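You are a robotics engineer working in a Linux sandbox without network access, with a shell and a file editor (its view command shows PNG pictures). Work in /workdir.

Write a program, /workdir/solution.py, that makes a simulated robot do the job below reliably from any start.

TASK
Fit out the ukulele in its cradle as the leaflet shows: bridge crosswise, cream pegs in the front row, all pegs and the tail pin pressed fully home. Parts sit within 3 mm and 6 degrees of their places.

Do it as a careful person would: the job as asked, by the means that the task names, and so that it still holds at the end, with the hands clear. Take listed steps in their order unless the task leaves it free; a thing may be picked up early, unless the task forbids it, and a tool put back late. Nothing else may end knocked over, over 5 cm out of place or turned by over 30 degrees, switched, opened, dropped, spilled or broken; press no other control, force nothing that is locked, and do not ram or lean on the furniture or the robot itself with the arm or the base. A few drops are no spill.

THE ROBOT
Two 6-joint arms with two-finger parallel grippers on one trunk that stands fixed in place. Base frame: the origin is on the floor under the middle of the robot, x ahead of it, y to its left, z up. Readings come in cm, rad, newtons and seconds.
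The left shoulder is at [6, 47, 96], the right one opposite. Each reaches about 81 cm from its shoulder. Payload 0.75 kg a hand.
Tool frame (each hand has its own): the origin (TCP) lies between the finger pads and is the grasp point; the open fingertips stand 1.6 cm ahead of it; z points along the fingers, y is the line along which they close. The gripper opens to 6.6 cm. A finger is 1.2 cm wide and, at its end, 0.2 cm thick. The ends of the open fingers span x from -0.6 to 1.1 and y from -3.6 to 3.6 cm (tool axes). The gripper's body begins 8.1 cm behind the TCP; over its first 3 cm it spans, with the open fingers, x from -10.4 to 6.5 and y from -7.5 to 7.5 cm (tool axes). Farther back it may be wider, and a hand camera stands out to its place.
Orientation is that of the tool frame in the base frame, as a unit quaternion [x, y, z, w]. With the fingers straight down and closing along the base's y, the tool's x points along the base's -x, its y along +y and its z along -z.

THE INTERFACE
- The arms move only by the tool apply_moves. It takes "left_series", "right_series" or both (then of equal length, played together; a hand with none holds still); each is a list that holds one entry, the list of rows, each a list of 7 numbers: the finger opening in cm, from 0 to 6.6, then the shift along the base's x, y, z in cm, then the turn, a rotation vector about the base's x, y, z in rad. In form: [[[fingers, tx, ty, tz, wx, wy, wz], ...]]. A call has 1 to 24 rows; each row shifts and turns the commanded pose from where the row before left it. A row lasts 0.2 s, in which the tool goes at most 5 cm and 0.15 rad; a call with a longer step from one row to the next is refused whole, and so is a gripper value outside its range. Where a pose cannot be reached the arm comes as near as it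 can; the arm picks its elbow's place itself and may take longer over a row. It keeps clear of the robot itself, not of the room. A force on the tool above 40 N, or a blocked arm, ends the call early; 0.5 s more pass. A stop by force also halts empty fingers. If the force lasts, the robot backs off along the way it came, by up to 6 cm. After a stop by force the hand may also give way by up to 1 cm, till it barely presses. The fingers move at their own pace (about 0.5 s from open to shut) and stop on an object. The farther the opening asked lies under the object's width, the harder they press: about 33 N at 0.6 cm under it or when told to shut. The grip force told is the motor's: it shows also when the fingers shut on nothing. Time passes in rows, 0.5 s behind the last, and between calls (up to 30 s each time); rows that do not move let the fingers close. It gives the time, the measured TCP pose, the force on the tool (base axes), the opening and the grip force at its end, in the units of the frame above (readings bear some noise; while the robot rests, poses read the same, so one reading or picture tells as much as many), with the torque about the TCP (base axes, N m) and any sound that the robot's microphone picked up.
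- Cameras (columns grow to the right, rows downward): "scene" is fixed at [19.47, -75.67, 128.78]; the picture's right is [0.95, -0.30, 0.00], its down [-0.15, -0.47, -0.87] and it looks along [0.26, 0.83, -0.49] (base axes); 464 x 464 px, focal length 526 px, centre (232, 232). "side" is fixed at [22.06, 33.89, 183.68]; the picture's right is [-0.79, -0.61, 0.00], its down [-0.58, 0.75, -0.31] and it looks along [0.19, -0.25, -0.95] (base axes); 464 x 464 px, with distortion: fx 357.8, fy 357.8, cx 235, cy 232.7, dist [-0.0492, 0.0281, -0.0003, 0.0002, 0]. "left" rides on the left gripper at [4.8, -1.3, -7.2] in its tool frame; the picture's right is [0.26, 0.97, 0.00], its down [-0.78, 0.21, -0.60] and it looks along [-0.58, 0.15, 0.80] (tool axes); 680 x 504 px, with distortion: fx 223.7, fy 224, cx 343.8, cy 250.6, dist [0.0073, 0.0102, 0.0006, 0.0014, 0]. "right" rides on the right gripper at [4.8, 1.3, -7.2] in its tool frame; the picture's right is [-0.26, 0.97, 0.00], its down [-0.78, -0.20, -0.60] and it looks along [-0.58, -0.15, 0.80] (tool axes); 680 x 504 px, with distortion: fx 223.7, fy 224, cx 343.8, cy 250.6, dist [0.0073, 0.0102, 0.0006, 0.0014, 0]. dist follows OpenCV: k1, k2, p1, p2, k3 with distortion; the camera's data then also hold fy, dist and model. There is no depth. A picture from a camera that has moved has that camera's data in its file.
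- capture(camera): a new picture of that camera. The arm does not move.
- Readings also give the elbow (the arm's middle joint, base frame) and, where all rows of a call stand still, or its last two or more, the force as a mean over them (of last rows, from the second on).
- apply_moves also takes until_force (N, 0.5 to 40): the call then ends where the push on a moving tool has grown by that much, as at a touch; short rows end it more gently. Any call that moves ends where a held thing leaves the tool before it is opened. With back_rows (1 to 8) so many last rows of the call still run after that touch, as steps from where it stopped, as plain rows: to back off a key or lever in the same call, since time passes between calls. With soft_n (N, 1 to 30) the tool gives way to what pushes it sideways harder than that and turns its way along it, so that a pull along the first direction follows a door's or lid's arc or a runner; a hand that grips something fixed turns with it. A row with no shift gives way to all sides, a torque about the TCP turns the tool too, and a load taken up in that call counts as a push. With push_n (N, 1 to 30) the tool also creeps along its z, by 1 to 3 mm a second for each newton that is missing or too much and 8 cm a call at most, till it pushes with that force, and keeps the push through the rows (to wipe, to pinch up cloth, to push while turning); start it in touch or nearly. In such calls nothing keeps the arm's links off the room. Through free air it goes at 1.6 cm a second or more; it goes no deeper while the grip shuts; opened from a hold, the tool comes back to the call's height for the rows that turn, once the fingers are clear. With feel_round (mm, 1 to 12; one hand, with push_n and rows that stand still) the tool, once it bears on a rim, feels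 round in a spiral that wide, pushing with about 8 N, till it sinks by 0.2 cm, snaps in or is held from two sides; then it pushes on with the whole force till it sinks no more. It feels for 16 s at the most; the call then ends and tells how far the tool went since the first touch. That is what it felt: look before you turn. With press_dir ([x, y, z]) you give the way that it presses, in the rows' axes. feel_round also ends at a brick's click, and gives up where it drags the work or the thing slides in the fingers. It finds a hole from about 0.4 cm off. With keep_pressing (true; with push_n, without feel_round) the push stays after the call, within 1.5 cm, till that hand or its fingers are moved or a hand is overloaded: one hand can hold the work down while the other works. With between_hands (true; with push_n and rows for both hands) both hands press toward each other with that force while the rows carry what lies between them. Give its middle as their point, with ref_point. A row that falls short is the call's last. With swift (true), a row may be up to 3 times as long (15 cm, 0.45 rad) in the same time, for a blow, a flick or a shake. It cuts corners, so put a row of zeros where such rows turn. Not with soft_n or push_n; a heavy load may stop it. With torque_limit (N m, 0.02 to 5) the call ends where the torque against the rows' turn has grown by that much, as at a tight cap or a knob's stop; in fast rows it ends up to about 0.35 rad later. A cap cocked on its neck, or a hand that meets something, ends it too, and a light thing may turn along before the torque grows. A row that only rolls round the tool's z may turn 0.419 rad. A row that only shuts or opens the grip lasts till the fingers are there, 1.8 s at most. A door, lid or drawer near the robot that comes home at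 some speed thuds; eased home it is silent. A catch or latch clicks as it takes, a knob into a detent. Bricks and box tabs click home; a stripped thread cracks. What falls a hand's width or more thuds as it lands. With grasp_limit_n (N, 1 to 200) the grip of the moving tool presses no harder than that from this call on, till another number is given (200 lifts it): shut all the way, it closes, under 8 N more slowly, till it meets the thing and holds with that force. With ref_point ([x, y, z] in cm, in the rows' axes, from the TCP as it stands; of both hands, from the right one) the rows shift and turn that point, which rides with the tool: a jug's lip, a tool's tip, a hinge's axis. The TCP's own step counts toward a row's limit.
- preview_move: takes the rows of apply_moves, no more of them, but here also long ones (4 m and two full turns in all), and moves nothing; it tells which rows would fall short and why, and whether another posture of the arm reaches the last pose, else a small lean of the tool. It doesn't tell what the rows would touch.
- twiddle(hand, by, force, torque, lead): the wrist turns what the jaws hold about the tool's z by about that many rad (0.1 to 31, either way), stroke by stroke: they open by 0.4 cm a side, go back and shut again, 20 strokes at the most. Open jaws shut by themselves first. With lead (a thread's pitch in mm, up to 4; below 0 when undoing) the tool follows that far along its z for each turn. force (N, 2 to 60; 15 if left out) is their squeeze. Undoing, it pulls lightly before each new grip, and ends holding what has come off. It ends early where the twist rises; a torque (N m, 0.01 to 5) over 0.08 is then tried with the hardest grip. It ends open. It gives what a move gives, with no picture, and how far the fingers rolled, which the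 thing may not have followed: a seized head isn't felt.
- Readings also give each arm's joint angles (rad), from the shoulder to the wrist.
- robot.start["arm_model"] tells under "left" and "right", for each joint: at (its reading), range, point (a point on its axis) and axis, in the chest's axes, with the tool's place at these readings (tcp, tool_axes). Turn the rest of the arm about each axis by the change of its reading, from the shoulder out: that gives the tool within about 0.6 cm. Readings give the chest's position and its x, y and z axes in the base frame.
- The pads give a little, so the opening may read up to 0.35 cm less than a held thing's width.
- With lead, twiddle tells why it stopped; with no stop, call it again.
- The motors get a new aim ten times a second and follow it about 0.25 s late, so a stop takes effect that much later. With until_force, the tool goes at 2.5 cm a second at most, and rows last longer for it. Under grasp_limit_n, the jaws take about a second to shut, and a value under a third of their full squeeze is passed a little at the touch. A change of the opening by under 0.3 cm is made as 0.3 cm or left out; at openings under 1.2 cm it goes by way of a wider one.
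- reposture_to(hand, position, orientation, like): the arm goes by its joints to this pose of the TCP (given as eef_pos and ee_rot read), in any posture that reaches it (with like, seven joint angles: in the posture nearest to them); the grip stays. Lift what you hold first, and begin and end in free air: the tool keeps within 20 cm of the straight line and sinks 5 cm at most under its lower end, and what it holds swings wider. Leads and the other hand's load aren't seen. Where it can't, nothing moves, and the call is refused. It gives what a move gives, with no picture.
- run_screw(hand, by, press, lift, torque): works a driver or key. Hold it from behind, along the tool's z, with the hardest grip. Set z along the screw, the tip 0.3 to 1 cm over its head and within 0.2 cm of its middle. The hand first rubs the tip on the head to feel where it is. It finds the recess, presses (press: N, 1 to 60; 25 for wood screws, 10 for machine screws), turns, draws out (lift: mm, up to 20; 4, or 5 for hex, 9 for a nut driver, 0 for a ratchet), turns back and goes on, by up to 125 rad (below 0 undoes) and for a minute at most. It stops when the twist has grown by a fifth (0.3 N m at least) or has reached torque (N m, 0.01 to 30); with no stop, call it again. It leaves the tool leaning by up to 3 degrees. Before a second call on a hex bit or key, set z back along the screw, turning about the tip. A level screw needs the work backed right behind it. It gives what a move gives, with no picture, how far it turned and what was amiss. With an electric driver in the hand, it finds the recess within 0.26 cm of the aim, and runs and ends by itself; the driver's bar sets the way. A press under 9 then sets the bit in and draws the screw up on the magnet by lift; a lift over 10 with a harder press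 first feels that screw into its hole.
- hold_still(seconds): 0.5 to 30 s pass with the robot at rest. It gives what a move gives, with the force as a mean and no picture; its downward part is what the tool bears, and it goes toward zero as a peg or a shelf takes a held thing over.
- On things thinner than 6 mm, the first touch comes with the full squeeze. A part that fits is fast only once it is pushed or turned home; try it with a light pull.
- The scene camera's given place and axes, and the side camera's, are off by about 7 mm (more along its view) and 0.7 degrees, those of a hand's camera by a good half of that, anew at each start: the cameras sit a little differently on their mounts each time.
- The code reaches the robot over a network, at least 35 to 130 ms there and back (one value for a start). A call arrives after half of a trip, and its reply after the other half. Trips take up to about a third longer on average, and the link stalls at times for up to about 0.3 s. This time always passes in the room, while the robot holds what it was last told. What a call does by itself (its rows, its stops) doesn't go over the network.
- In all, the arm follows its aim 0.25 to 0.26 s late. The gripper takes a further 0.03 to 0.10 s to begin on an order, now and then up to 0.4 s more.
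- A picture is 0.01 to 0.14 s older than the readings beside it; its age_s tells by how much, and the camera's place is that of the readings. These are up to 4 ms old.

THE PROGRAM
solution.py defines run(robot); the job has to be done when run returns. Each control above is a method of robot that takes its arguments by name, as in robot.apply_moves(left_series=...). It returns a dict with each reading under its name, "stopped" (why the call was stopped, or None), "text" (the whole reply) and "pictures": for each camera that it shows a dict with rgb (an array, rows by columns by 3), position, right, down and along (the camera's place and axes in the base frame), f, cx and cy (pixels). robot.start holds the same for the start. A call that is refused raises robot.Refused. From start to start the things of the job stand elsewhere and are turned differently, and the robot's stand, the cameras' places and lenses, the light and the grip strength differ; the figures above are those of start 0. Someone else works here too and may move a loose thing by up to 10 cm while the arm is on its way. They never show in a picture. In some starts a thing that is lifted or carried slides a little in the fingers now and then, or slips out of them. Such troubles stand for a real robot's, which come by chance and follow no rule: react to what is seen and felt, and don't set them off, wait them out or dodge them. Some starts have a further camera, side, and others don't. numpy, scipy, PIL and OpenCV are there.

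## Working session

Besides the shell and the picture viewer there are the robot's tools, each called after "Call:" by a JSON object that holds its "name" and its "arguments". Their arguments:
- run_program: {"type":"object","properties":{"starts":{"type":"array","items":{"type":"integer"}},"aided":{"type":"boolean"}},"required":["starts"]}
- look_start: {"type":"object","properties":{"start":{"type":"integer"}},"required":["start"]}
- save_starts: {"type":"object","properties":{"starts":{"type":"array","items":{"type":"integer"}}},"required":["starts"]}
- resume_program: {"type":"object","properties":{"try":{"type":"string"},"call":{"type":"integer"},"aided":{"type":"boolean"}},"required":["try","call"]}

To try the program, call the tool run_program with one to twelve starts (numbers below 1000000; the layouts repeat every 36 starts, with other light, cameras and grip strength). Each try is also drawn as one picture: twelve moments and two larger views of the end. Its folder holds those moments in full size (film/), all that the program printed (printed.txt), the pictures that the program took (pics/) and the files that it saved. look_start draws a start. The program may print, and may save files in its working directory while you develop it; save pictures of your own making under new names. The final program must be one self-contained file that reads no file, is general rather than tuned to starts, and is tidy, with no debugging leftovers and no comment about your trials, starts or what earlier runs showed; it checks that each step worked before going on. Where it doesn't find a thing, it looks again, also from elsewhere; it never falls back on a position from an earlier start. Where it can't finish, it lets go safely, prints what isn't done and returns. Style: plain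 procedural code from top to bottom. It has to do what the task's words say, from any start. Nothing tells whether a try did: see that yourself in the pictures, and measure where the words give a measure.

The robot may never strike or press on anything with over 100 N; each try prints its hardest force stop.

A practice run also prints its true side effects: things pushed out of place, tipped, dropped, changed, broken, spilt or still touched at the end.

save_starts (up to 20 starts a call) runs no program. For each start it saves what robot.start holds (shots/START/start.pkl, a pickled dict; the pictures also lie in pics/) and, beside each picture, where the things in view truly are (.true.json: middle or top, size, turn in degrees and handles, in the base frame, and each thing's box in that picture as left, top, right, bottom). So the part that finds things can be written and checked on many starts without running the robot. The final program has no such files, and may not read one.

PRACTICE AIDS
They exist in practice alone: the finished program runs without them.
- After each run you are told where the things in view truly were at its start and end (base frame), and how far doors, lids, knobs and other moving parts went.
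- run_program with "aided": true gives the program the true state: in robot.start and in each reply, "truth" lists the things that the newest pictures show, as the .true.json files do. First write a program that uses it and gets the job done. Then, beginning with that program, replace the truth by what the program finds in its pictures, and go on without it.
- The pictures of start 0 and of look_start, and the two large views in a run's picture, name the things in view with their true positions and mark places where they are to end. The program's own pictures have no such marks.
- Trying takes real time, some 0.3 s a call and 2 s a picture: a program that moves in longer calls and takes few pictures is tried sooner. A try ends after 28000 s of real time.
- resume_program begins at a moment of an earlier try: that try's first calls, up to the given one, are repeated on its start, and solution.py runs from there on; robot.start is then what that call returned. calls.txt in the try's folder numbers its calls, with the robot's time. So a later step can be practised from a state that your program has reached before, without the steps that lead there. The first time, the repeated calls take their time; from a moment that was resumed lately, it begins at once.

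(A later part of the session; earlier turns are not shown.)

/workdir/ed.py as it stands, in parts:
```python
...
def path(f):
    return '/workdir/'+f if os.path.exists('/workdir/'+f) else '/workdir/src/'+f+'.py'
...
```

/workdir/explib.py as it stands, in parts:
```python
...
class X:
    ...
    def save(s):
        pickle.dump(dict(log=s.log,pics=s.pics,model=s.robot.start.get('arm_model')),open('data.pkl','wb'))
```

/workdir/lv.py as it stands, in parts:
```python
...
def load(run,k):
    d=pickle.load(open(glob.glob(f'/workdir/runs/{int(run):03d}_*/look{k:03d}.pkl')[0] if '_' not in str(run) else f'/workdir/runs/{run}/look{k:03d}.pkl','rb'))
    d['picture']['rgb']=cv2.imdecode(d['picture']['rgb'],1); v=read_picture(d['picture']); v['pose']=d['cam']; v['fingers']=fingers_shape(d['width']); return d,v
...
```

```bash
cd /workdir; sed -n '1640,1985p' solution.py
```

```text
def enter(world, part, cant):
    """Offers the held part to its seat, a little farther off the middle each time, till its whole foot is in.
    Gives up on a seat that has come adrift, and on a block that has been pushed far along the fingers."""
    grip = part["local"]
    for attempt in range(10):
        aside = 0.05 * np.sqrt(attempt) * np.array([np.cos(2.4 * attempt), np.sin(2.4 * attempt), 0])
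        landing = line_up(world, part, cant, aside)
        if not held(part) or apart(place_of(part), landing)[0] > 3:
            return False
        feel_in(world, part, landing)
        if not see_held(world, part):
            return False
        if caught(part) and push_in(world, part):
            return True
        slid = part["slotted"] and apart(grip, part["local"])[0] > 0.9
        if slid or upset(part["host"]) or strain(part["hand"], landing @ inv(part["local"])) > HOPELESS:
            break
    return False


def inspect(world, view, part):
    """Measures how high and how straight a part sits in its seat. False if it does not show there."""
    follow_host(world, view, part)
    T = seat_of(part, 0.2) if known(part) else place_of(part["host"]) @ part["seat"]
    put(world, part, T, part["play"] + spread(0, [0, 0, 30 * is_round(part)]), part["host"])
    return locate(world, view, part, 0.55, part["askew"]) and proud(part) > -0.2


def in_seat(part):
    return over_rim(part).min() < -0.15 and off_seat(part) < 0.3


def is_home(part):
    return proud(part) < part["home"] and apart(seat_of(part), place_of(part))[1] < 4.5


def upset(host):
    """Whether a part that carries another has left its own seat, or no longer shows there."""
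    return "host" in host and (host.get("doubted") or not is_home(host))


def overlook(world, part, roll):
    """A slanting look at a part's seat, with the hand rolled by that many degrees."""
    top = carry(place_of(part["host"]) @ part["seat"], corners_of(part["form"])[:, 2].max() * UP)
    arm, tool = reach_for(world["arms"], top + 4 * UP)
    tool = tool @ spin("z", roll)
    call_up(world, arm)
    arm["opening"] = WIDE_OPEN
    travel(world, arm, shifted(tool, 3.5 * tool[:3, 0] * [1, 1, 0]))
    return look(world, arm)


def poise(world, thing, point):
    """Brings shut fingertips just over a point of a thing. Gives the hand, and its pose with the fingertips on the base's origin."""
    arm, tool = reach_for(world["arms"], carry(place_of(thing), point))
    axes = tool[:3, :3]
    tool = pose(-axes @ (FINGERTIP - [np.clip(8 * axes[2, 0], -0.45, 0.45), 0, 0]), axes)
    call_up(world, arm)
    arm["opening"] = 0
    travel(world, arm, shifted(tool, carry(place_of(thing), point) + 2 * UP))
    look(world, arm)
    steer(world, arm, shifted(tool, carry(place_of(thing), point) + 0.5 * UP), 0.12)
    look(world, arm)
    return arm, tool


def hold_down(world, thing, point):
    """Parks a hand with its fingertips bearing lightly on a point of a thing."""
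    arm, tool = poise(world, thing, point)
    move(world, arm, shifted(tool, carry(place_of(thing), point)), pace=0.3, free=False, newtons=5)
    arm["parked"] = True
    return arm


def press(world, part, newtons):
    """Presses on top of a part with the shut fingers, while the other hand holds the ukulele in its cradle if need be."""
    top = corners_of(part["form"])[:, 2].max() * UP
    helpers = [hold_down(world, part["host"], point) for point in part.get("holds", ())]
    arm, tool = poise(world, part, top)
    bear_down(world, arm, shifted(tool, carry(seat_of(part, 0.2), top)), newtons, (-1.5, 1.2, -3, 2.4) if part["pushes"] else ())
    for hand in (arm, *helpers):
        move(world, hand, shifted(hand["local"], 2.5 * UP), pace=1.0, free=False)
        fingers_to(world, hand, 4)
        hand["parked"] = False
    return arm


def make_sure(world, part):
    """Checks that a part is home, and presses it while it is in its seat but not home. A push fit is home once it has snapped."""
    arm = part["hand"]
    for newtons in (*part["presses"], None):
        snapped = bool(part["pushes"]) and "snap" in world["heard"]
        seen = inspect(world, look(world, arm), part)
        if part["slotted"] or not (seen or snapped):
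            seen = any(inspect(world, overlook(world, part, roll), part) for roll in (80, -80, 40, -40, 0))
        if snapped or seen and is_home(part):
            return True
        if not seen:
            forget(world, part)
        if not seen or not in_seat(part) or newtons is None:
            return False
        arm = press(world, part, newtons)


def approach(world, part, goal):
    """Brings the held part over the goal, by way of a place from which the hand is placed against the ukulele."""
    arm, over = part["hand"], shifted(goal, (part["depth"] + 1.4) * UP)
    for offset in (part.get("lookout", (0, 0, 4)), (-4.5, 0, 4), (-7, 0, 9)):
        travel(world, arm, shifted(over, offset) @ inv(part["local"]), part)
        if not see_held(world, part):
            return False
        if arm["placed"]:
            break
    travel(world, arm, over @ inv(part["local"]), part)
    return see_held(world, part)


def install(world, part):
    """Carries the held part to its seat, sets it in and lets go. False if it did not get in."""
    goal = best_goal(world, part, seatings(part["hand"], part))
    if not (approach(world, part, goal["pose"]) and enter(world, part, goal["cant"])):
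        return False
    let_go(world, part, part["host"])
    return True


# ---------------------------------------------------------------- setting a part down on the table


def bareness(views, points):
    return np.max([lookup(paint_map(view, PAINT["table"]), project(view, points), cv2.BORDER_CONSTANT) for view in views], 0)


def room_at(world, views, part, spots):
    """What share of the room that the part needs is free at each of the spots.
    A long part needs a strip, which may take in the place where it lies low now, but has to keep off all other things."""
    if not part["long"]:
        radii = np.arange(0.3, np.linalg.norm(part["foot"], axis=1).max() + 2.7, 0.5)
        return bareness(views, spots[:, None] + np.vstack([at_height(circle(radius, n=16), 0) for radius in radii])).mean(1)
    wide, long, low = corners_of(part["form"]).max(0) + [0.4, 0.8, 0.7]
    strips = spots[:, None] + [(x, y, 0) for y in np.linspace(-long, long, 45) for x in np.linspace(-wide, wide, 11)]
    own, others = (under(widened(height_map(world, *but), 0.4), strips) - strips[..., 2] for but in ((), (part,)))
    rows = np.maximum(bareness(views, strips), (0.3 < own) & (own < low)).reshape(len(spots), 45, 11).mean(2)
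    return rows.mean(1) - (rows.min(1) < 0.8) - (others.max(1) > 0.3)


def bare_spots(world, arm, part):
    """Places in the middle of the table with room for the part, by fresh pictures. Those near the table's edge come last."""
    call_up(world, arm)
    views = []
    for station in STATIONS[arm["name"]][0 if part["long"] else 1:2]:
        travel(world, arm, pointing(arm, *station), part if part["on"] is arm else None)
        views.append(look(world, arm))
    spots = np.array([(x, y, place_of(world["things"]["table"])[2, 3]) for x in range(30, 56, 2) for y in range(-24, 25, 2)])
    ahead = [(x, y, 0) for x in (-6, -8, -10) for y in range(-8, 9, 2)]
    bare, margin = room_at(world, views, part, spots), bareness(views, spots[:, None] + ahead).mean(1)
    order, chosen = np.argsort(np.linalg.norm(spots[:, :2] - [42, 0], axis=1) + 25 * np.maximum(0.75 - margin, 0)), []
    for spot in spots[order[bare[order] > bare.max() - 0.03]]:
        chosen += [spot] * all(np.linalg.norm(spot - other) > 5 for other in chosen)
    return chosen


def rests_on(part, spots, ways):
    """The poses in which a part can rest on the spots, in the first so many ways that it can lie."""
    return [pose(spot) @ spin("z", yaw) @ lying(part, tip)
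            for spot in spots for tip, period in part["lies"][:ways] for yaw in ([0] if part["long"] else range(0, period, 15))]


def releases(part, rest, drawback=0.0, leaning=False):
    """The goals at which a part may be let go so as to come to rest in that pose: as it is to rest, or leaning a little."""
    leans = {0, part["rights"], -part["rights"]} if leaning and not tumbled(rest) else {0}
    corners, goals = corners_of(part["form"]), []
    for T in aliases(part, rest):
        for degrees in leans:
            leant = T @ spin("x", degrees)
            goals.append(dict(pose=shifted(leant, (carry(T, corners)[:, 2].min() - carry(leant, corners)[:, 2].min()) * UP),
                              rest=T, drawback=drawback + 2 * bool(degrees) + AWKWARD / 2 * tumbled(rest)))
    return goals


def plan_relay(world, part):
    """The best plan to set the part down on the table. Each way of resting there is charged with what the rest of the way costs:
    straight to the seat, or, for a tumbled part, by way of standing it up."""
    upended, heights = tumbled(place_of(part)), height_map(world, part)
    rests = rests_on(part, bare_spots(world, reach_for(world["arms"], place_of(part)[:3, 3])[0], part), 1 + upended)
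    grips, arms = grips_of(part, upended), world["arms"]
    takes = grips[2] + [[grip_costs(arm, grips, aliases(part, T), heights, 2 * FINGER_ROOM).min(0) for arm in arms] for T in rests]
    ends = np.array([goal_costs(arm, grips, seatings(arm, part), heights).min(0) for arm in arms])
    onward = (takes + ends).min((1, 2))
    if upended:
        stood = [goal for T, cost in zip(rests, onward) if not tumbled(T) and cost < AWKWARD for goal in releases(part, T, cost, True)]
        ends = np.array([goal_costs(arm, grips, stood, heights).min(0) for arm in arms]) if stood else ends
        onward = np.minimum(onward, (takes + ends).min((1, 2)))
    goals = [goal for T, cost in zip(rests, onward) if cost < onward.min() + 2 * AWKWARD for goal in releases(part, T, cost, upended)]
    return dict(plan_transfer(world, part, goals), relay=goals)


def set_down(world, part, goals):
    """Sets the held part on the table, at the one of the goals that suits the grip. Keeps hold of it if the hand can't get there."""
    arm, table, chosen = part["hand"], world["things"]["table"], best_goal(world, part, goals)
    goal, rest = chosen["pose"], chosen["rest"]
    travel(world, arm, shifted(goal, 2.5 * UP) @ inv(part["local"]), part)
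    for gap in (1.0, 0.7):
        if not see_held(world, part):
            return False
        regain(world, arm)
        steer(world, arm, shifted(goal, gap * UP) @ inv(part["local"]), 0.25)
    bottom_out(world, part, place_of(part)[2, 3] - goal[2, 3] + 1.8)
    if place_of(part)[2, 3] > goal[2, 3] + 2:
        return False
    let_go(world, part, table)
    rest_at(world, part, twisted(rest, twist_to(goal, place_of(part)) * [1, 1, 0, 0, 0, 1]), slant_of(part, rest), 0.3, 5)
    return review(world, look(world, arm), part)


def put_aside(world, part):
    """Frees the hand of a part that did not get to its place: puts it back where it stood, or else wherever there is room."""
    move(world, part["hand"], shifted(part["hand"]["local"], 3 * UP), pace=1.0, free=False)
    if part["origins"]:
        set_down(world, part, part["origins"])
    if held(part):
        spots = bare_spots(world, part["hand"], part)
        set_down(world, part, [goal for rest in rests_on(part, spots, 2) for goal in releases(part, rest)])


# ---------------------------------------------------------------- the job


def missing(world):
    return [thing for thing in world["things"].values() if not known(thing)]


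def accounted_for(part):
    return known(part) and known(part["host"])


def find(world, part, first):
    """Looks for a part, and for what it goes into, round where the part last was (from that viewpoint on), then over the whole table.
    At first, what shows from afar where a close look found nothing is passed over."""
    for dx, dy, height in np.roll([(0, 0, 9), (-4, 7, 12), (-4, -7, 12), (-9, 0, 16), (6, 0, 12)], -first, 0) if "last" in part else ():
        x, y = np.clip(part["last"][:2] + [dx, dy], *WORK_AREA)
        arm, tool = reach_for(world["arms"], np.array([x, y, TABLE_HEIGHT + 3 + height]))
        call_up(world, arm)
        arm["opening"] = WIDE_OPEN
        travel(world, arm, tool)
        take_stock(world, look(world, arm))
        if accounted_for(part):
            return True
    for jitter in (0, 3, -3):
        part["not at"] = [part["last"]] if "last" in part and not jitter else []
        survey(world, lambda *_: accounted_for(part), jitter)
    return accounted_for(part)


def too_far(world, part):
    """Whether a part that can be drawn along lies beyond easy reach."""
    reach = min(np.linalg.norm((place_of(part)[:3, 3] - arm["links"]["shoulder"])[:2]) for arm in world["arms"])
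    return "rim" in part and reach > 67 and plan_transfer(world, part)["cost"] > AWKWARD / 2


def choose_plan(world, part):
    """Straight to the seat, or by way of the table if no one grip will do."""
    plan = plan_transfer(world, part)
    if plan["cost"] > AWKWARD:
        relay = plan_relay(world, part)
        if relay["cost"] + AWKWARD / 2 < plan["cost"]:
            return relay
    return plan


def carry_out(world, part, plan):
    """One go at a plan, which ends with the hand empty. True if the part was let go in its seat."""
    arm, world["heard"] = plan["arm"], ""
    picked = pick(world, part, plan)
    part["tried"].append((plan["start"] @ plan["grip"], AWKWARD if arm["astray"] and not picked else 1))
    if picked and "relay" in plan:
        set_down(world, part, plan["relay"])
    elif picked and install(world, part):
        return True
    if held(part):
        put_aside(world, part)
    if part["on"] is arm:
        if not held(part):
            move(world, arm, shifted(arm["local"], 3 * UP), pace=1.0, free=False)
        forget(world, part)
        fingers_to(world, arm, WIDE_OPEN)
    return False


def mend_host(world, part):
    """Whether what the part goes into is in place. A host that was upset is fitted anew, and the part is then looked for anew."""
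    host = part["host"]
    if host.get("done") and upset(host):
        del host["done"]
        forget(world, host)
        host.update(done=fit_part(world, host), doubted=False)
        if known(part):
            forget(world, part)
    return host.get("done", True)


def fit_part(world, part):
    """Takes a part to its seat, and starts anew when it goes astray. A push fit that is in its hole is never drawn out again."""
    doubts = 0
    for attempt in range(12):
        if not mend_host(world, part):
            return False
        lost = not known(part)
        if not (accounted_for(part) or find(world, part, 2 * doubts)):
            return False
        if lost and "hand" in part and in_seat(part):
            part["hand"] = overlook(world, part, 0)["arm"]
        elif attempt < 5 and too_far(world, part):
            draw_near(world, part)
            continue
        else:
            plan = choose_plan(world, part)
            if plan["cost"] > HOPELESS:
                doubts += 1
                if doubts > 2:
                    return False
                forget(world, part)
                continue
            if not carry_out(world, part, plan):
                continue
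        if make_sure(world, part) and not upset(part["host"]):
            return True
        if part["pushes"] and known(part) and in_seat(part):
            return False
    return False


def run(robot):
    world = set_up(robot)
    for arm in world["arms"]:
        regain(world, arm)
    survey(world, lambda arm, k: k >= 3 and (arm["name"] == "left" or not missing(world)))
    world["begun"] = True
    for part in world["parts"]:
        part["done"] = fit_part(world, part)
        if not known(world["things"]["ukulele"]):
            break
    for arm in world["arms"]:
        park(world, arm)
    undone = [part["name"] for part in world["parts"] if not part.get("done")]
    print("Not done: " + ", ".join(undone) if undone else "The ukulele is fitted out.")
```

```bash
cd /workdir; for d in runs/056_start*; do echo "$d pics: $(ls $d/pics | grep -c png)  film: $(ls $d/film | wc -l)"; done; ls runs/056_start340/pics | head -12; ls runs/056_start340/film; f=$(ls runs/056_start340/pics/*.json | sed -n 8p); echo $f; cat $f | head -60; ls; df -h /workdir | tail -1
```

```text
runs/056_start334 pics: 169  film: 12
runs/056_start335 pics: 167  film: 12
runs/056_start336 pics: 173  film: 12
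runs/056_start337 pics: 179  film: 12
runs/056_start338 pics: 171  film: 12
runs/056_start339 pics: 160  film: 12
runs/056_start340 pics: 186  film: 12
runs/056_start341 pics: 179  film: 12
runs/056_start342 pics: 180  film: 12
runs/056_start343 pics: 177  film: 12
runs/056_start344 pics: 181  film: 12
runs/056_start468 pics: 194  film: 12
000_left.json
000_left.png
000_right.json
000_right.png
000_scene.json
000_scene.png
000_side.json
000_side.png
008_left.json
008_left.png
011_left.json
011_left.png
00_0s.png
01_45s.png
02_101s.png
03_149s.png
04_207s.png
05_289s.png
06_461s.png
07_637s.png
08_789s.png
09_922s.png
10_1134s.png
11_1287s.png
runs/056_start340/pics/021_right.json
{"position": [41.38, -10.96, 103.28], "right": [-0.1063, 0.9923, 0.0636], "down": [0.6316, 0.018, 0.7751], "along": [0.768, 0.1226, -0.6287], "f": 223.7, "cx": 343.8, "cy": 250.6, "fy": 224.0, "dist": [0.0073, 0.0102, 0.0006, 0.0014, 0], "model": "radial", "age_s": 0.034}b.sh
crops.py
dev
dv.py
e1.py
e10.py
e11.py
e12.py
e2.py
e3.py
e4.py
e5.py
e6.py
e7.py
e8.py
e9.py
ed.py
eng.py
eng0.py
explib.py
expo.npy
final_053.py
hu.py
hues.pkl
lg.sh
lint.py
lv.py
m1.py
m10.py
m2.py
m3.py
m4.py
m5.py
m6.py
m7.py
m8.py
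m9.py
med.pkl
mkres.py
mont.py
pics
pins.pkl
pk.py
plot.py
runs
shots
sm.py
solution.py
src
src_ctx10
src_ctx11
src_ctx12
src_ctx13a
src_ctx13b
src_ctx15a
src_ctx15b
src_ctx16a
src_ctx17a
src_ctx17b
src_ctx18a
src_ctx5
src_ctx6
src_ctx7
src_ctx8
start0
t.py
t1.py
t10.py
t100.py
t101.py
t102.py
t103.py
t104.py
t105.py
t11.py
t12.py
t13.py
t14.py
t15.py
t16.py
t17.py
t18.py
t19.py
t2.py
t20.py
t21.py
t22.py
t23.py
t24.py
t25.py
t26.py
t27.py
t28.py
t29.py
t3.py
t30.py
t31.py
t32.py
t33.py
t34.py
t35.py
t36.py
t37.py
t38.py
t39.py
t4.py
t40.py
t41.py
t42.py
t43.py
t44.py
t45.py
t46.py
t47.py
t48.py
t49.py
t5.py
t50.py
t51.py
t52.py
t53.py
t54.py
t55.py
t56.py
t57.py
t58.py
t59.py
t6.py
t60.py
t61.py
t62.py
t63.py
t64.py
t65.py
t66.py
t67.py
t68.py
t69.py
t6b.py
t7.py
t70.py
t71.py
t72.py
t73.py
t74.py
t75.py
t76.py
t77.py
t78.py
t79.py
t8.py
t80.py
t81.py
t82.py
t83.py
t84.py
t85.py
t86.py
t87.py
t88.py
t89.py
t9.py
t90.py
t91.py
t92.py
t93.py
t94.py
t95.py
t96.py
t97.py
t98.pkl
t98.py
t99.py
two.sh
uk.pkl
v
ws.py
/dev/vda        252G   34G   49G  41% /
```

View /workdir/runs/056_start340/film.png

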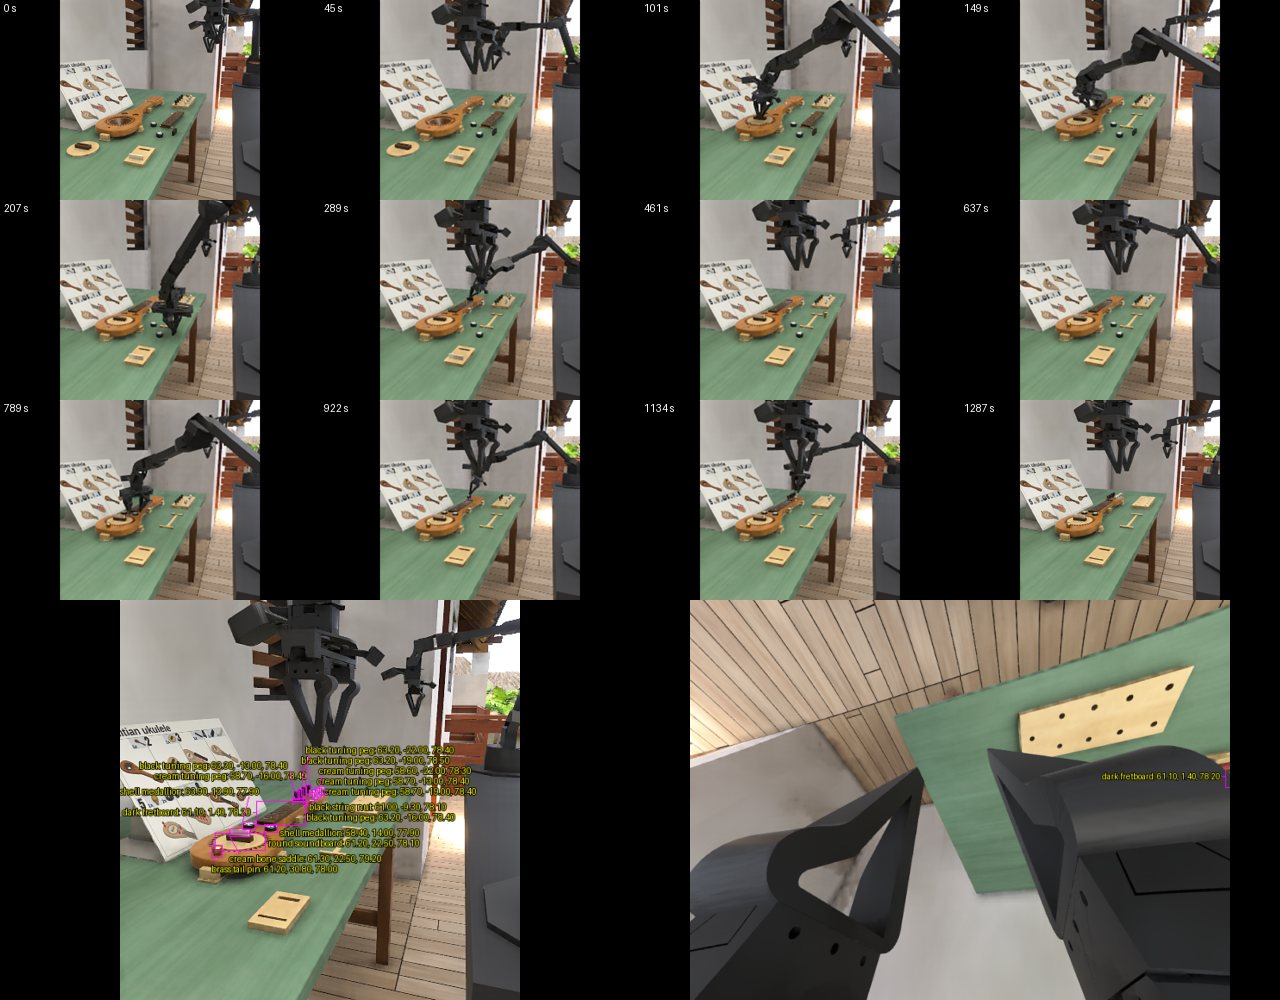

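```bash
cd /workdir; cat > t106.py <<'EOF'
import json, glob, sys, os, re, numpy as np
CAM={'left':(np.array([4.8,-1.3,-7.2]),np.array([[0.26,0.97,0],[-0.78,0.21,-0.60],[-0.58,0.15,0.80]])),
     'right':(np.array([4.8,1.3,-7.2]),np.array([[-0.26,0.97,0],[-0.78,-0.20,-0.60],[-0.58,-0.15,0.80]]))}
def seq(d):
    t={int(l.split()[0]):float(l.split()[1]) for l in open(d+'/calls.txt')}
    out=[]
    for f in sorted(glob.glob(d+'/pics/*.json'),key=lambda f:int(os.path.basename(f).split('_')[0])):
        n,cam=os.path.basename(f)[:-5].split('_')[:2]
        if cam not in CAM or int(n)==0: continue
        j=json.load(open(f)); B=np.array([j['right'],j['down'],j['along']])
        R=B.T@CAM[cam][1]
        p=np.array(j['position'])-R@CAM[cam][0]
        out.append((int(n),cam,t.get(int(n),0),p))
    return out
if __name__=='__main__':
  for s in sys.argv[1:]:
    d=f'runs/056_start{s}'
    S=seq(d); groups=[]
    for n,cam,t,p in S:
        if groups and groups[-1][0][1]==cam and np.linalg.norm(groups[-1][-1][3][:2]-p[:2])<5.5 and (p[2]>91)==(groups[-1][-1][3][2]>91): groups[-1].append((n,cam,t,p))
        else: groups.append([(n,cam,t,p)])
    print('==',s)
    print(' | '.join((f"{g[0][0]}{g[0][1][0].upper()} HIGH" if g[0][3][2]>91 else f"{g[0][0]}{g[0][1][0].upper()} {min(g,key=lambda e:e[3][2])[3][0]:.0f},{min(g,key=lambda e:e[3][2])[3][1]:.0f} x{len(g)}") for g in groups))
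EOF
python3 t106.py 334 335 336 337 338 339 340 341 342 343 344 468
```

```text
== 334
6L HIGH | 9L HIGH | 12L HIGH | 18R HIGH | 20R HIGH | 23R HIGH | 25R HIGH | 28R HIGH | 35L 55,38 x3 | 49L 56,7 x5 | 82R 39,-11 x3 | 91R 56,-16 x5 | 126L HIGH | 129L HIGH | 131L HIGH | 134L HIGH | 136L HIGH | 139L HIGH | 142L 39,39 x3 | 154L 36,4 x3 | 175R 36,4 x3 | 187R 56,-24 x6 | 220L 40,28 x3 | 232L 56,7 x6 | 262R HIGH | 265R 40,-50 x3 | 275R 34,2 x3 | 295L 35,2 x3 | 305L 56,16 x6 | 335L 60,23 x3 | 348L 58,-1 x5 | 371L 49,25 x3 | 381L 53,-1 x5 | 409R 43,-31 x3 | 419R 58,-28 x6 | 447R 42,-36 x3 | 456R 58,-31 x6 | 479R 43,-40 x3 | 487R 58,-34 x10 | 527R 42,-46 x3 | 537R 58,-37 x5 | 558R 37,-31 x3 | 568R 54,-28 x10 | 606R 37,-35 x3 | 614R 54,-31 x6 | 640R 37,-41 x3 | 649R 54,-34 x6 | 673R 37,-46 x3 | 682R 54,-37 x6
== 335
6L HIGH | 9L HIGH | 12L HIGH | 18R HIGH | 21R HIGH | 24R HIGH | 31L 59,35 x3 | 46L 55,7 x5 | 77R 38,-9 x3 | 86R 56,-14 x5 | 122L HIGH | 125L 44,37 x3 | 136L 43,-4 x3 | 160R 44,-3 x3 | 177R 56,-24 x6 | 214L 39,28 x3 | 226L 55,6 x8 | 276R HIGH | 279R 40,-51 x3 | 289R 36,4 x3 | 308L 36,4 x3 | 317L 55,16 x7 | 351R 56,-33 x2 | 358L 56,15 x3 | 376R 43,1 x3 | 386R 59,-1 x5 | 414L 36,14 x3 | 423L 52,-2 x5 | 451R 42,-31 x3 | 461R 58,-28 x6 | 487R 43,-36 x3 | 496R 58,-31 x6 | 524R 43,-41 x3 | 534R 58,-34 x6 | 559R 42,-46 x3 | 569R 58,-37 x6 | 595R 37,-31 x3 | 605R 54,-28 x6 | 632R 37,-36 x3 | 642R 54,-31 x6 | 668R 37,-41 x3 | 679R 54,-34 x6 | 705R 37,-46 x3 | 715R 54,-37 x10
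== 336
6L HIGH | 9L HIGH | 12L HIGH | 18R HIGH | 21R HIGH | 24R HIGH | 33L 50,40 x3 | 46L 55,6 x7 | 113R 34,-10 x3 | 122R 56,-15 x5 | 150L HIGH | 153L 44,16 x3 | 162L 40,4 x3 | 183R 40,4 x3 | 197R 56,-24 x6 | 233L 39,29 x3 | 247L 55,6 x6 | 277R HIGH | 280R 40,-51 x3 | 290R 35,-2 x3 | 309L 34,-3 x3 | 322L 56,15 x5 | 350R 48,-12 x4 | 363R 59,-1 x5 | 395L 33,17 x3 | 404L 53,-2 x5 | 437R 42,-30 x3 | 446R 58,-28 x6 | 471R 42,-35 x3 | 480R 58,-31 x6 | 505R 42,-41 x3 | 515R 58,-34 x6 | 542R 43,-46 x3 | 552R 58,-37 x10 | 590R 37,-31 x3 | 599R 54,-28 x10 | 640R 37,-35 x3 | 653R 54,-31 x10 | 692R 37,-40 x3 | 702R 54,-34 x10 | 742R 37,-46 x3 | 751R 54,-37 x6
== 337
6L HIGH | 9L HIGH | 12L HIGH | 18R HIGH | 20R HIGH | 23R HIGH | 29L 66,46 x3 | 39L 61,22 x5 | 72L 48,10 x3 | 83L 61,10 x5 | 115L HIGH | 119L 51,43 x3 | 128L 48,4 x3 | 149R 49,3 x3 | 163R 61,-10 x6 | 202L 44,43 x3 | 212L 61,22 x6 | 255R HIGH | 258R 45,-35 x3 | 267R 38,-4 x3 | 286L 38,-4 x3 | 296L 61,31 x7 | 328R 62,-18 x2 | 339L 62,31 x3 | 355L 41,22 x3 | 365L 64,14 x5 | 397L 52,53 x3 | 407L 58,14 x5 | 440R 47,-16 x3 | 448R 63,-14 x10 | 489R 47,-21 x3 | 498R 63,-17 x5 | 518R 48,-26 x3 | 526R 63,-20 x5 | 550R 47,-31 x3 | 558R 63,-23 x10 | 603R 42,-16 x3 | 612R 59,-14 x6 | 636R 42,-21 x3 | 645R 59,-16 x10 | 687R 42,-25 x3 | 696R 59,-19 x10 | 743R 42,-31 x3 | 752R 59,-22 x10
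== 338
6L HIGH | 9L HIGH | 12L HIGH | 18R HIGH | 20R HIGH | 23R HIGH | 26R HIGH | 28R HIGH | 35L 43,41 x3 | 47L 56,8 x5 | 80R 41,-9 x3 | 90R 56,-14 x5 | 115R 43,12 x3 | 126R 55,-26 x6 | 160L 40,29 x3 | 171L 56,8 x7 | 213R HIGH | 216R 40,-50 x3 | 226R 37,4 x3 | 246L 37,5 x3 | 255L 56,16 x7 | 285R 56,-33 x2 | 295L 56,16 x3 | 311R 35,7 x3 | 327R 59,-2 x5 | 360R 34,7 x1 | 366L 33,8 x1 | 368L 30,15 x1 | 372L 33,29 x3 | 381L 53,-0 x5 | 409R 42,-31 x3 | 419R 58,-28 x6 | 447R 42,-36 x3 | 457R 59,-31 x5 | 479R 42,-41 x3 | 489R 58,-34 x6 | 513R 42,-46 x3 | 523R 58,-37 x10 | 559R 37,-31 x3 | 568R 54,-28 x6 | 595R 37,-36 x3 | 604R 54,-31 x10 | 642R 37,-41 x3 | 652R 54,-34 x10 | 689R 37,-45 x3 | 700R 54,-37 x6
== 339
6L HIGH | 9L HIGH | 13L HIGH | 19R HIGH | 21R HIGH | 24R HIGH | 32L 49,33 x3 | 48L 51,2 x5 | 77R 38,-14 x3 | 87R 51,-18 x5 | 113R 32,6 x3 | 124R 51,-29 x6 | 164L 35,24 x3 | 175L 51,2 x6 | 217R 34,-56 x3 | 227R 50,11 x7 | 258R 51,-37 x2 | 267L 52,10 x3 | 286R 51,-37 x2 | 293L 52,10 x3 | 312L 55,17 x3 | 323L 54,-6 x5 | 359R 35,1 x3 | 370R 49,-5 x5 | 395R 38,-35 x3 | 405R 53,-33 x6 | 427R 38,-40 x3 | 436R 53,-36 x6 | 459R 38,-45 x3 | 467R 53,-39 x6 | 490R 37,-50 x3 | 498R 53,-42 x6 | 525R 32,-35 x3 | 535R 49,-33 x10 | 575R 32,-40 x3 | 583R 49,-36 x10 | 622R 32,-45 x3 | 630R 49,-39 x6 | 653R 32,-51 x3 | 661R 48,-42 x6
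== 340
8L HIGH | 11L HIGH | 15L HIGH | 21R HIGH | 23R HIGH | 26R HIGH | 32L 64,42 x2 | 37L 68,47 x3 | 47L 61,22 x5 | 76L 43,14 x3 | 86L 61,10 x7 | 132L HIGH | 136L 39,21 x3 | 146L 40,-6 x3 | 171R 40,-7 x3 | 188R 61,-10 x6 | 226L 44,43 x3 | 236L 61,22 x6 | 277R HIGH | 281R 45,-36 x3 | 290R 39,-0 x3 | 312L 39,1 x2 | 318L HIGH | 324R 39,-2 x1 | 331L HIGH | 338R 39,-0 x1 | 345L 39,1 x3 | 355L 61,31 x7 | 387R 61,-18 x2 | 397L 62,31 x3 | 416L 50,15 x3 | 427L 64,14 x5 | 456L 43,24 x3 | 466L 59,14 x5 | 495R 48,-16 x3 | 505R 63,-14 x12 | 563R 48,-21 x3 | 572R 63,-17 x6 | 601R 48,-26 x3 | 611R 63,-20 x7 | 636R 48,-31 x3 | 644R 63,-22 x6 | 669R 42,-16 x3 | 679R 59,-14 x10 | 721R 42,-21 x3 | 730R 59,-16 x6 | 756R 42,-26 x3 | 765R 59,-19 x6 | 791R 42,-31 x3 | 800R 59,-22 x10
== 341
6L HIGH | 9L HIGH | 12L HIGH | 18R HIGH | 20R HIGH | 23R HIGH | 30L 63,39 x6 | 64L 56,8 x5 | 94R 38,-5 x3 | 107R 56,-14 x5 | 136L HIGH | 139L 45,17 x1 | 141L HIGH | 144L 44,15 x2 | 148L HIGH | 151L 45,17 x3 | 159L 36,4 x3 | 182R 36,4 x3 | 192R 56,-24 x6 | 222L 40,29 x3 | 234L 55,7 x6 | 271R HIGH | 274R 40,-50 x3 | 284R 34,-2 x3 | 305L 33,-1 x3 | 315L 56,16 x7 | 355R 56,-33 x2 | 365L 56,16 x3 | 384R 44,-6 x3 | 394R 58,-1 x5 | 422L 44,39 x3 | 432L 53,-1 x5 | 462R 42,-31 x3 | 470R 58,-28 x6 | 494R 42,-36 x3 | 502R 58,-31 x10 | 536R 43,-41 x3 | 545R 58,-34 x6 | 578R 43,-45 x3 | 586R 58,-37 x6 | 613R 37,-31 x3 | 622R 54,-28 x12 | 673R 37,-35 x3 | 685R 54,-31 x6 | 708R 37,-40 x3 | 717R 54,-34 x6 | 741R 37,-45 x3 | 749R 54,-37 x6
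== 342
6L HIGH | 9L HIGH | 12L HIGH | 18R HIGH | 20R HIGH | 23R HIGH | 25R HIGH | 28R HIGH | 35L 65,29 x3 | 45L 56,8 x5 | 80R 38,-15 x3 | 91R 56,-15 x5 | 122L HIGH | 126L 47,24 x3 | 136L 44,-5 x3 | 163R 44,-6 x3 | 173R 56,-24 x6 | 210L 40,29 x3 | 223L 56,8 x6 | 258R HIGH | 262R 40,-51 x3 | 271R 36,4 x3 | 297L 36,4 x3 | 307L 56,16 x7 | 342R 56,-32 x2 | 349L 57,16 x3 | 364R 41,12 x3 | 374R 58,-0 x5 | 400L HIGH | 402L HIGH | 404L HIGH | 406L HIGH | 408L HIGH | 411L 39,38 x3 | 421L 54,-0 x5 | 452R 42,-30 x3 | 460R 58,-28 x6 | 483R 42,-35 x3 | 491R 58,-31 x10 | 528R 43,-40 x3 | 537R 58,-34 x6 | 562R 42,-46 x3 | 571R 58,-37 x6 | 596R 37,-30 x3 | 606R 54,-28 x6 | 633R 37,-35 x3 | 642R 54,-31 x10 | 679R 37,-40 x3 | 687R 54,-34 x10 | 725R 37,-46 x3 | 733R 54,-37 x6
== 343
6L HIGH | 9L HIGH | 12L HIGH | 18R HIGH | 20R HIGH | 23R HIGH | 30L 68,32 x3 | 41L 55,7 x5 | 72R 39,-9 x3 | 86R 56,-14 x5 | 120L HIGH | 122L 48,20 x3 | 134L 44,2 x3 | 156R 44,1 x3 | 166R 56,-24 x6 | 198L 39,28 x3 | 211L 56,7 x12 | 351R HIGH | 354R 40,-51 x3 | 364R 44,0 x3 | 382L 44,-1 x3 | 397L 56,15 x7 | 430R 56,-32 x2 | 441L 56,15 x3 | 461R 38,11 x3 | 469R 59,-2 x7 | 520R 36,5 x3 | 530R 53,-1 x5 | 555R 42,-30 x3 | 566R 59,-28 x6 | 592R 42,-35 x3 | 602R 58,-31 x6 | 628R 43,-41 x3 | 637R 58,-34 x6 | 667R 43,-46 x3 | 675R 58,-37 x6 | 697R 37,-30 x3 | 707R 54,-28 x6 | 733R 37,-35 x3 | 743R 54,-31 x10 | 782R 37,-40 x3 | 791R 54,-34 x6 | 818R 37,-46 x3 | 827R 54,-37 x10
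== 344
6L HIGH | 9L HIGH | 12L HIGH | 17R HIGH | 19R HIGH | 22R HIGH | 29L 61,37 x3 | 41L 55,8 x5 | 71R 40,-9 x3 | 81R 56,-14 x5 | 115L HIGH | 119L 46,28 x3 | 129L 36,6 x3 | 152R 36,7 x3 | 162R 56,-24 x6 | 198L 39,28 x3 | 210L 56,7 x8 | 260R HIGH | 264R 40,-51 x3 | 273R 34,2 x3 | 293L 34,1 x3 | 302L 56,16 x6 | 327L 42,15 x3 | 336L 59,-1 x5 | 366R 39,10 x3 | 377R 53,-1 x5 | 402R 43,-30 x3 | 411R 58,-28 x6 | 440R 42,-35 x3 | 449R 58,-31 x10 | 486R 43,-40 x3 | 495R 58,-34 x10 | 535R 43,-46 x3 | 543R 58,-37 x6 | 566R 37,-30 x3 | 575R 54,-28 x10 | 612R 37,-35 x3 | 622R 54,-31 x10 | 659R 37,-40 x3 | 667R 54,-34 x10 | 706R 37,-46 x3 | 717R 54,-37 x10
== 468
6L HIGH | 9L HIGH | 12L HIGH | 18R HIGH | 21R HIGH | 24R HIGH | 30L 57,50 x3 | 41L 61,23 x5 | 72L HIGH | 74L HIGH | 78L 48,10 x3 | 94L 38,4 x6 | 123L 61,10 x5 | 144L HIGH | 148L 45,31 x3 | 157L 50,6 x3 | 179R 50,5 x3 | 189R 61,-9 x6 | 231L 44,43 x3 | 240L 61,22 x6 | 275R HIGH | 278R 45,-36 x3 | 287R 38,-5 x3 | 307L 38,-4 x3 | 320L 61,31 x7 | 354R 62,-17 x2 | 365L 61,31 x3 | 383R 62,-17 x2 | 394L 62,31 x3 | 412L 39,27 x3 | 422L 64,14 x5 | 448L 41,21 x3 | 457L 59,14 x5 | 484R 47,-16 x3 | 494R 63,-13 x6 | 521R 47,-21 x3 | 530R 63,-16 x10 | 568R 47,-26 x3 | 577R 63,-19 x6 | 605R 47,-31 x3 | 617R 63,-22 x6 | 642R 42,-16 x3 | 653R 58,-13 x10 | 694R 42,-21 x3 | 704R 59,-16 x10 | 740R 42,-26 x3 | 749R 59,-19 x10 | 787R 42,-31 x3 | 796R 59,-22 x10
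```

```bash
cd /workdir; cat > t107.py <<'EOF'
import sys, glob, os
from PIL import Image, ImageDraw
out=sys.argv[1]; tiles=[]
for spec in sys.argv[2:]:
    s,a,b=spec.split(':')
    fs=[f for f in glob.glob(f'runs/056_start{s}/pics/*.png') if int(a)<=int(os.path.basename(f).split('_')[0])<=int(b)]
    for f in sorted(fs,key=lambda f:int(os.path.basename(f).split('_')[0])):
        im=Image.open(f).convert('RGB').crop((120,60,580,440)).resize((345,285))
        ImageDraw.Draw(im).text((4,4),f'{s} '+os.path.basename(f),fill=(255,255,0))
        tiles.append(im)
W=5; H=(len(tiles)+W-1)//W
M=Image.new('RGB',(345*W,285*H))
for i,t in enumerate(tiles): M.paste(t,(345*(i%W),285*(i//W)))
M.save(out); print(len(tiles))
EOF
rm -f v/close_a.png v/close_b.png v/close_c.png
python3 t107.py v/close_a.png 340:290:356 338:360:381
python3 t107.py v/close_b.png 341:30:64 468:78:123
python3 t107.py v/close_c.png 343:198:350 341:139:150
```

```text
20
17
20
```

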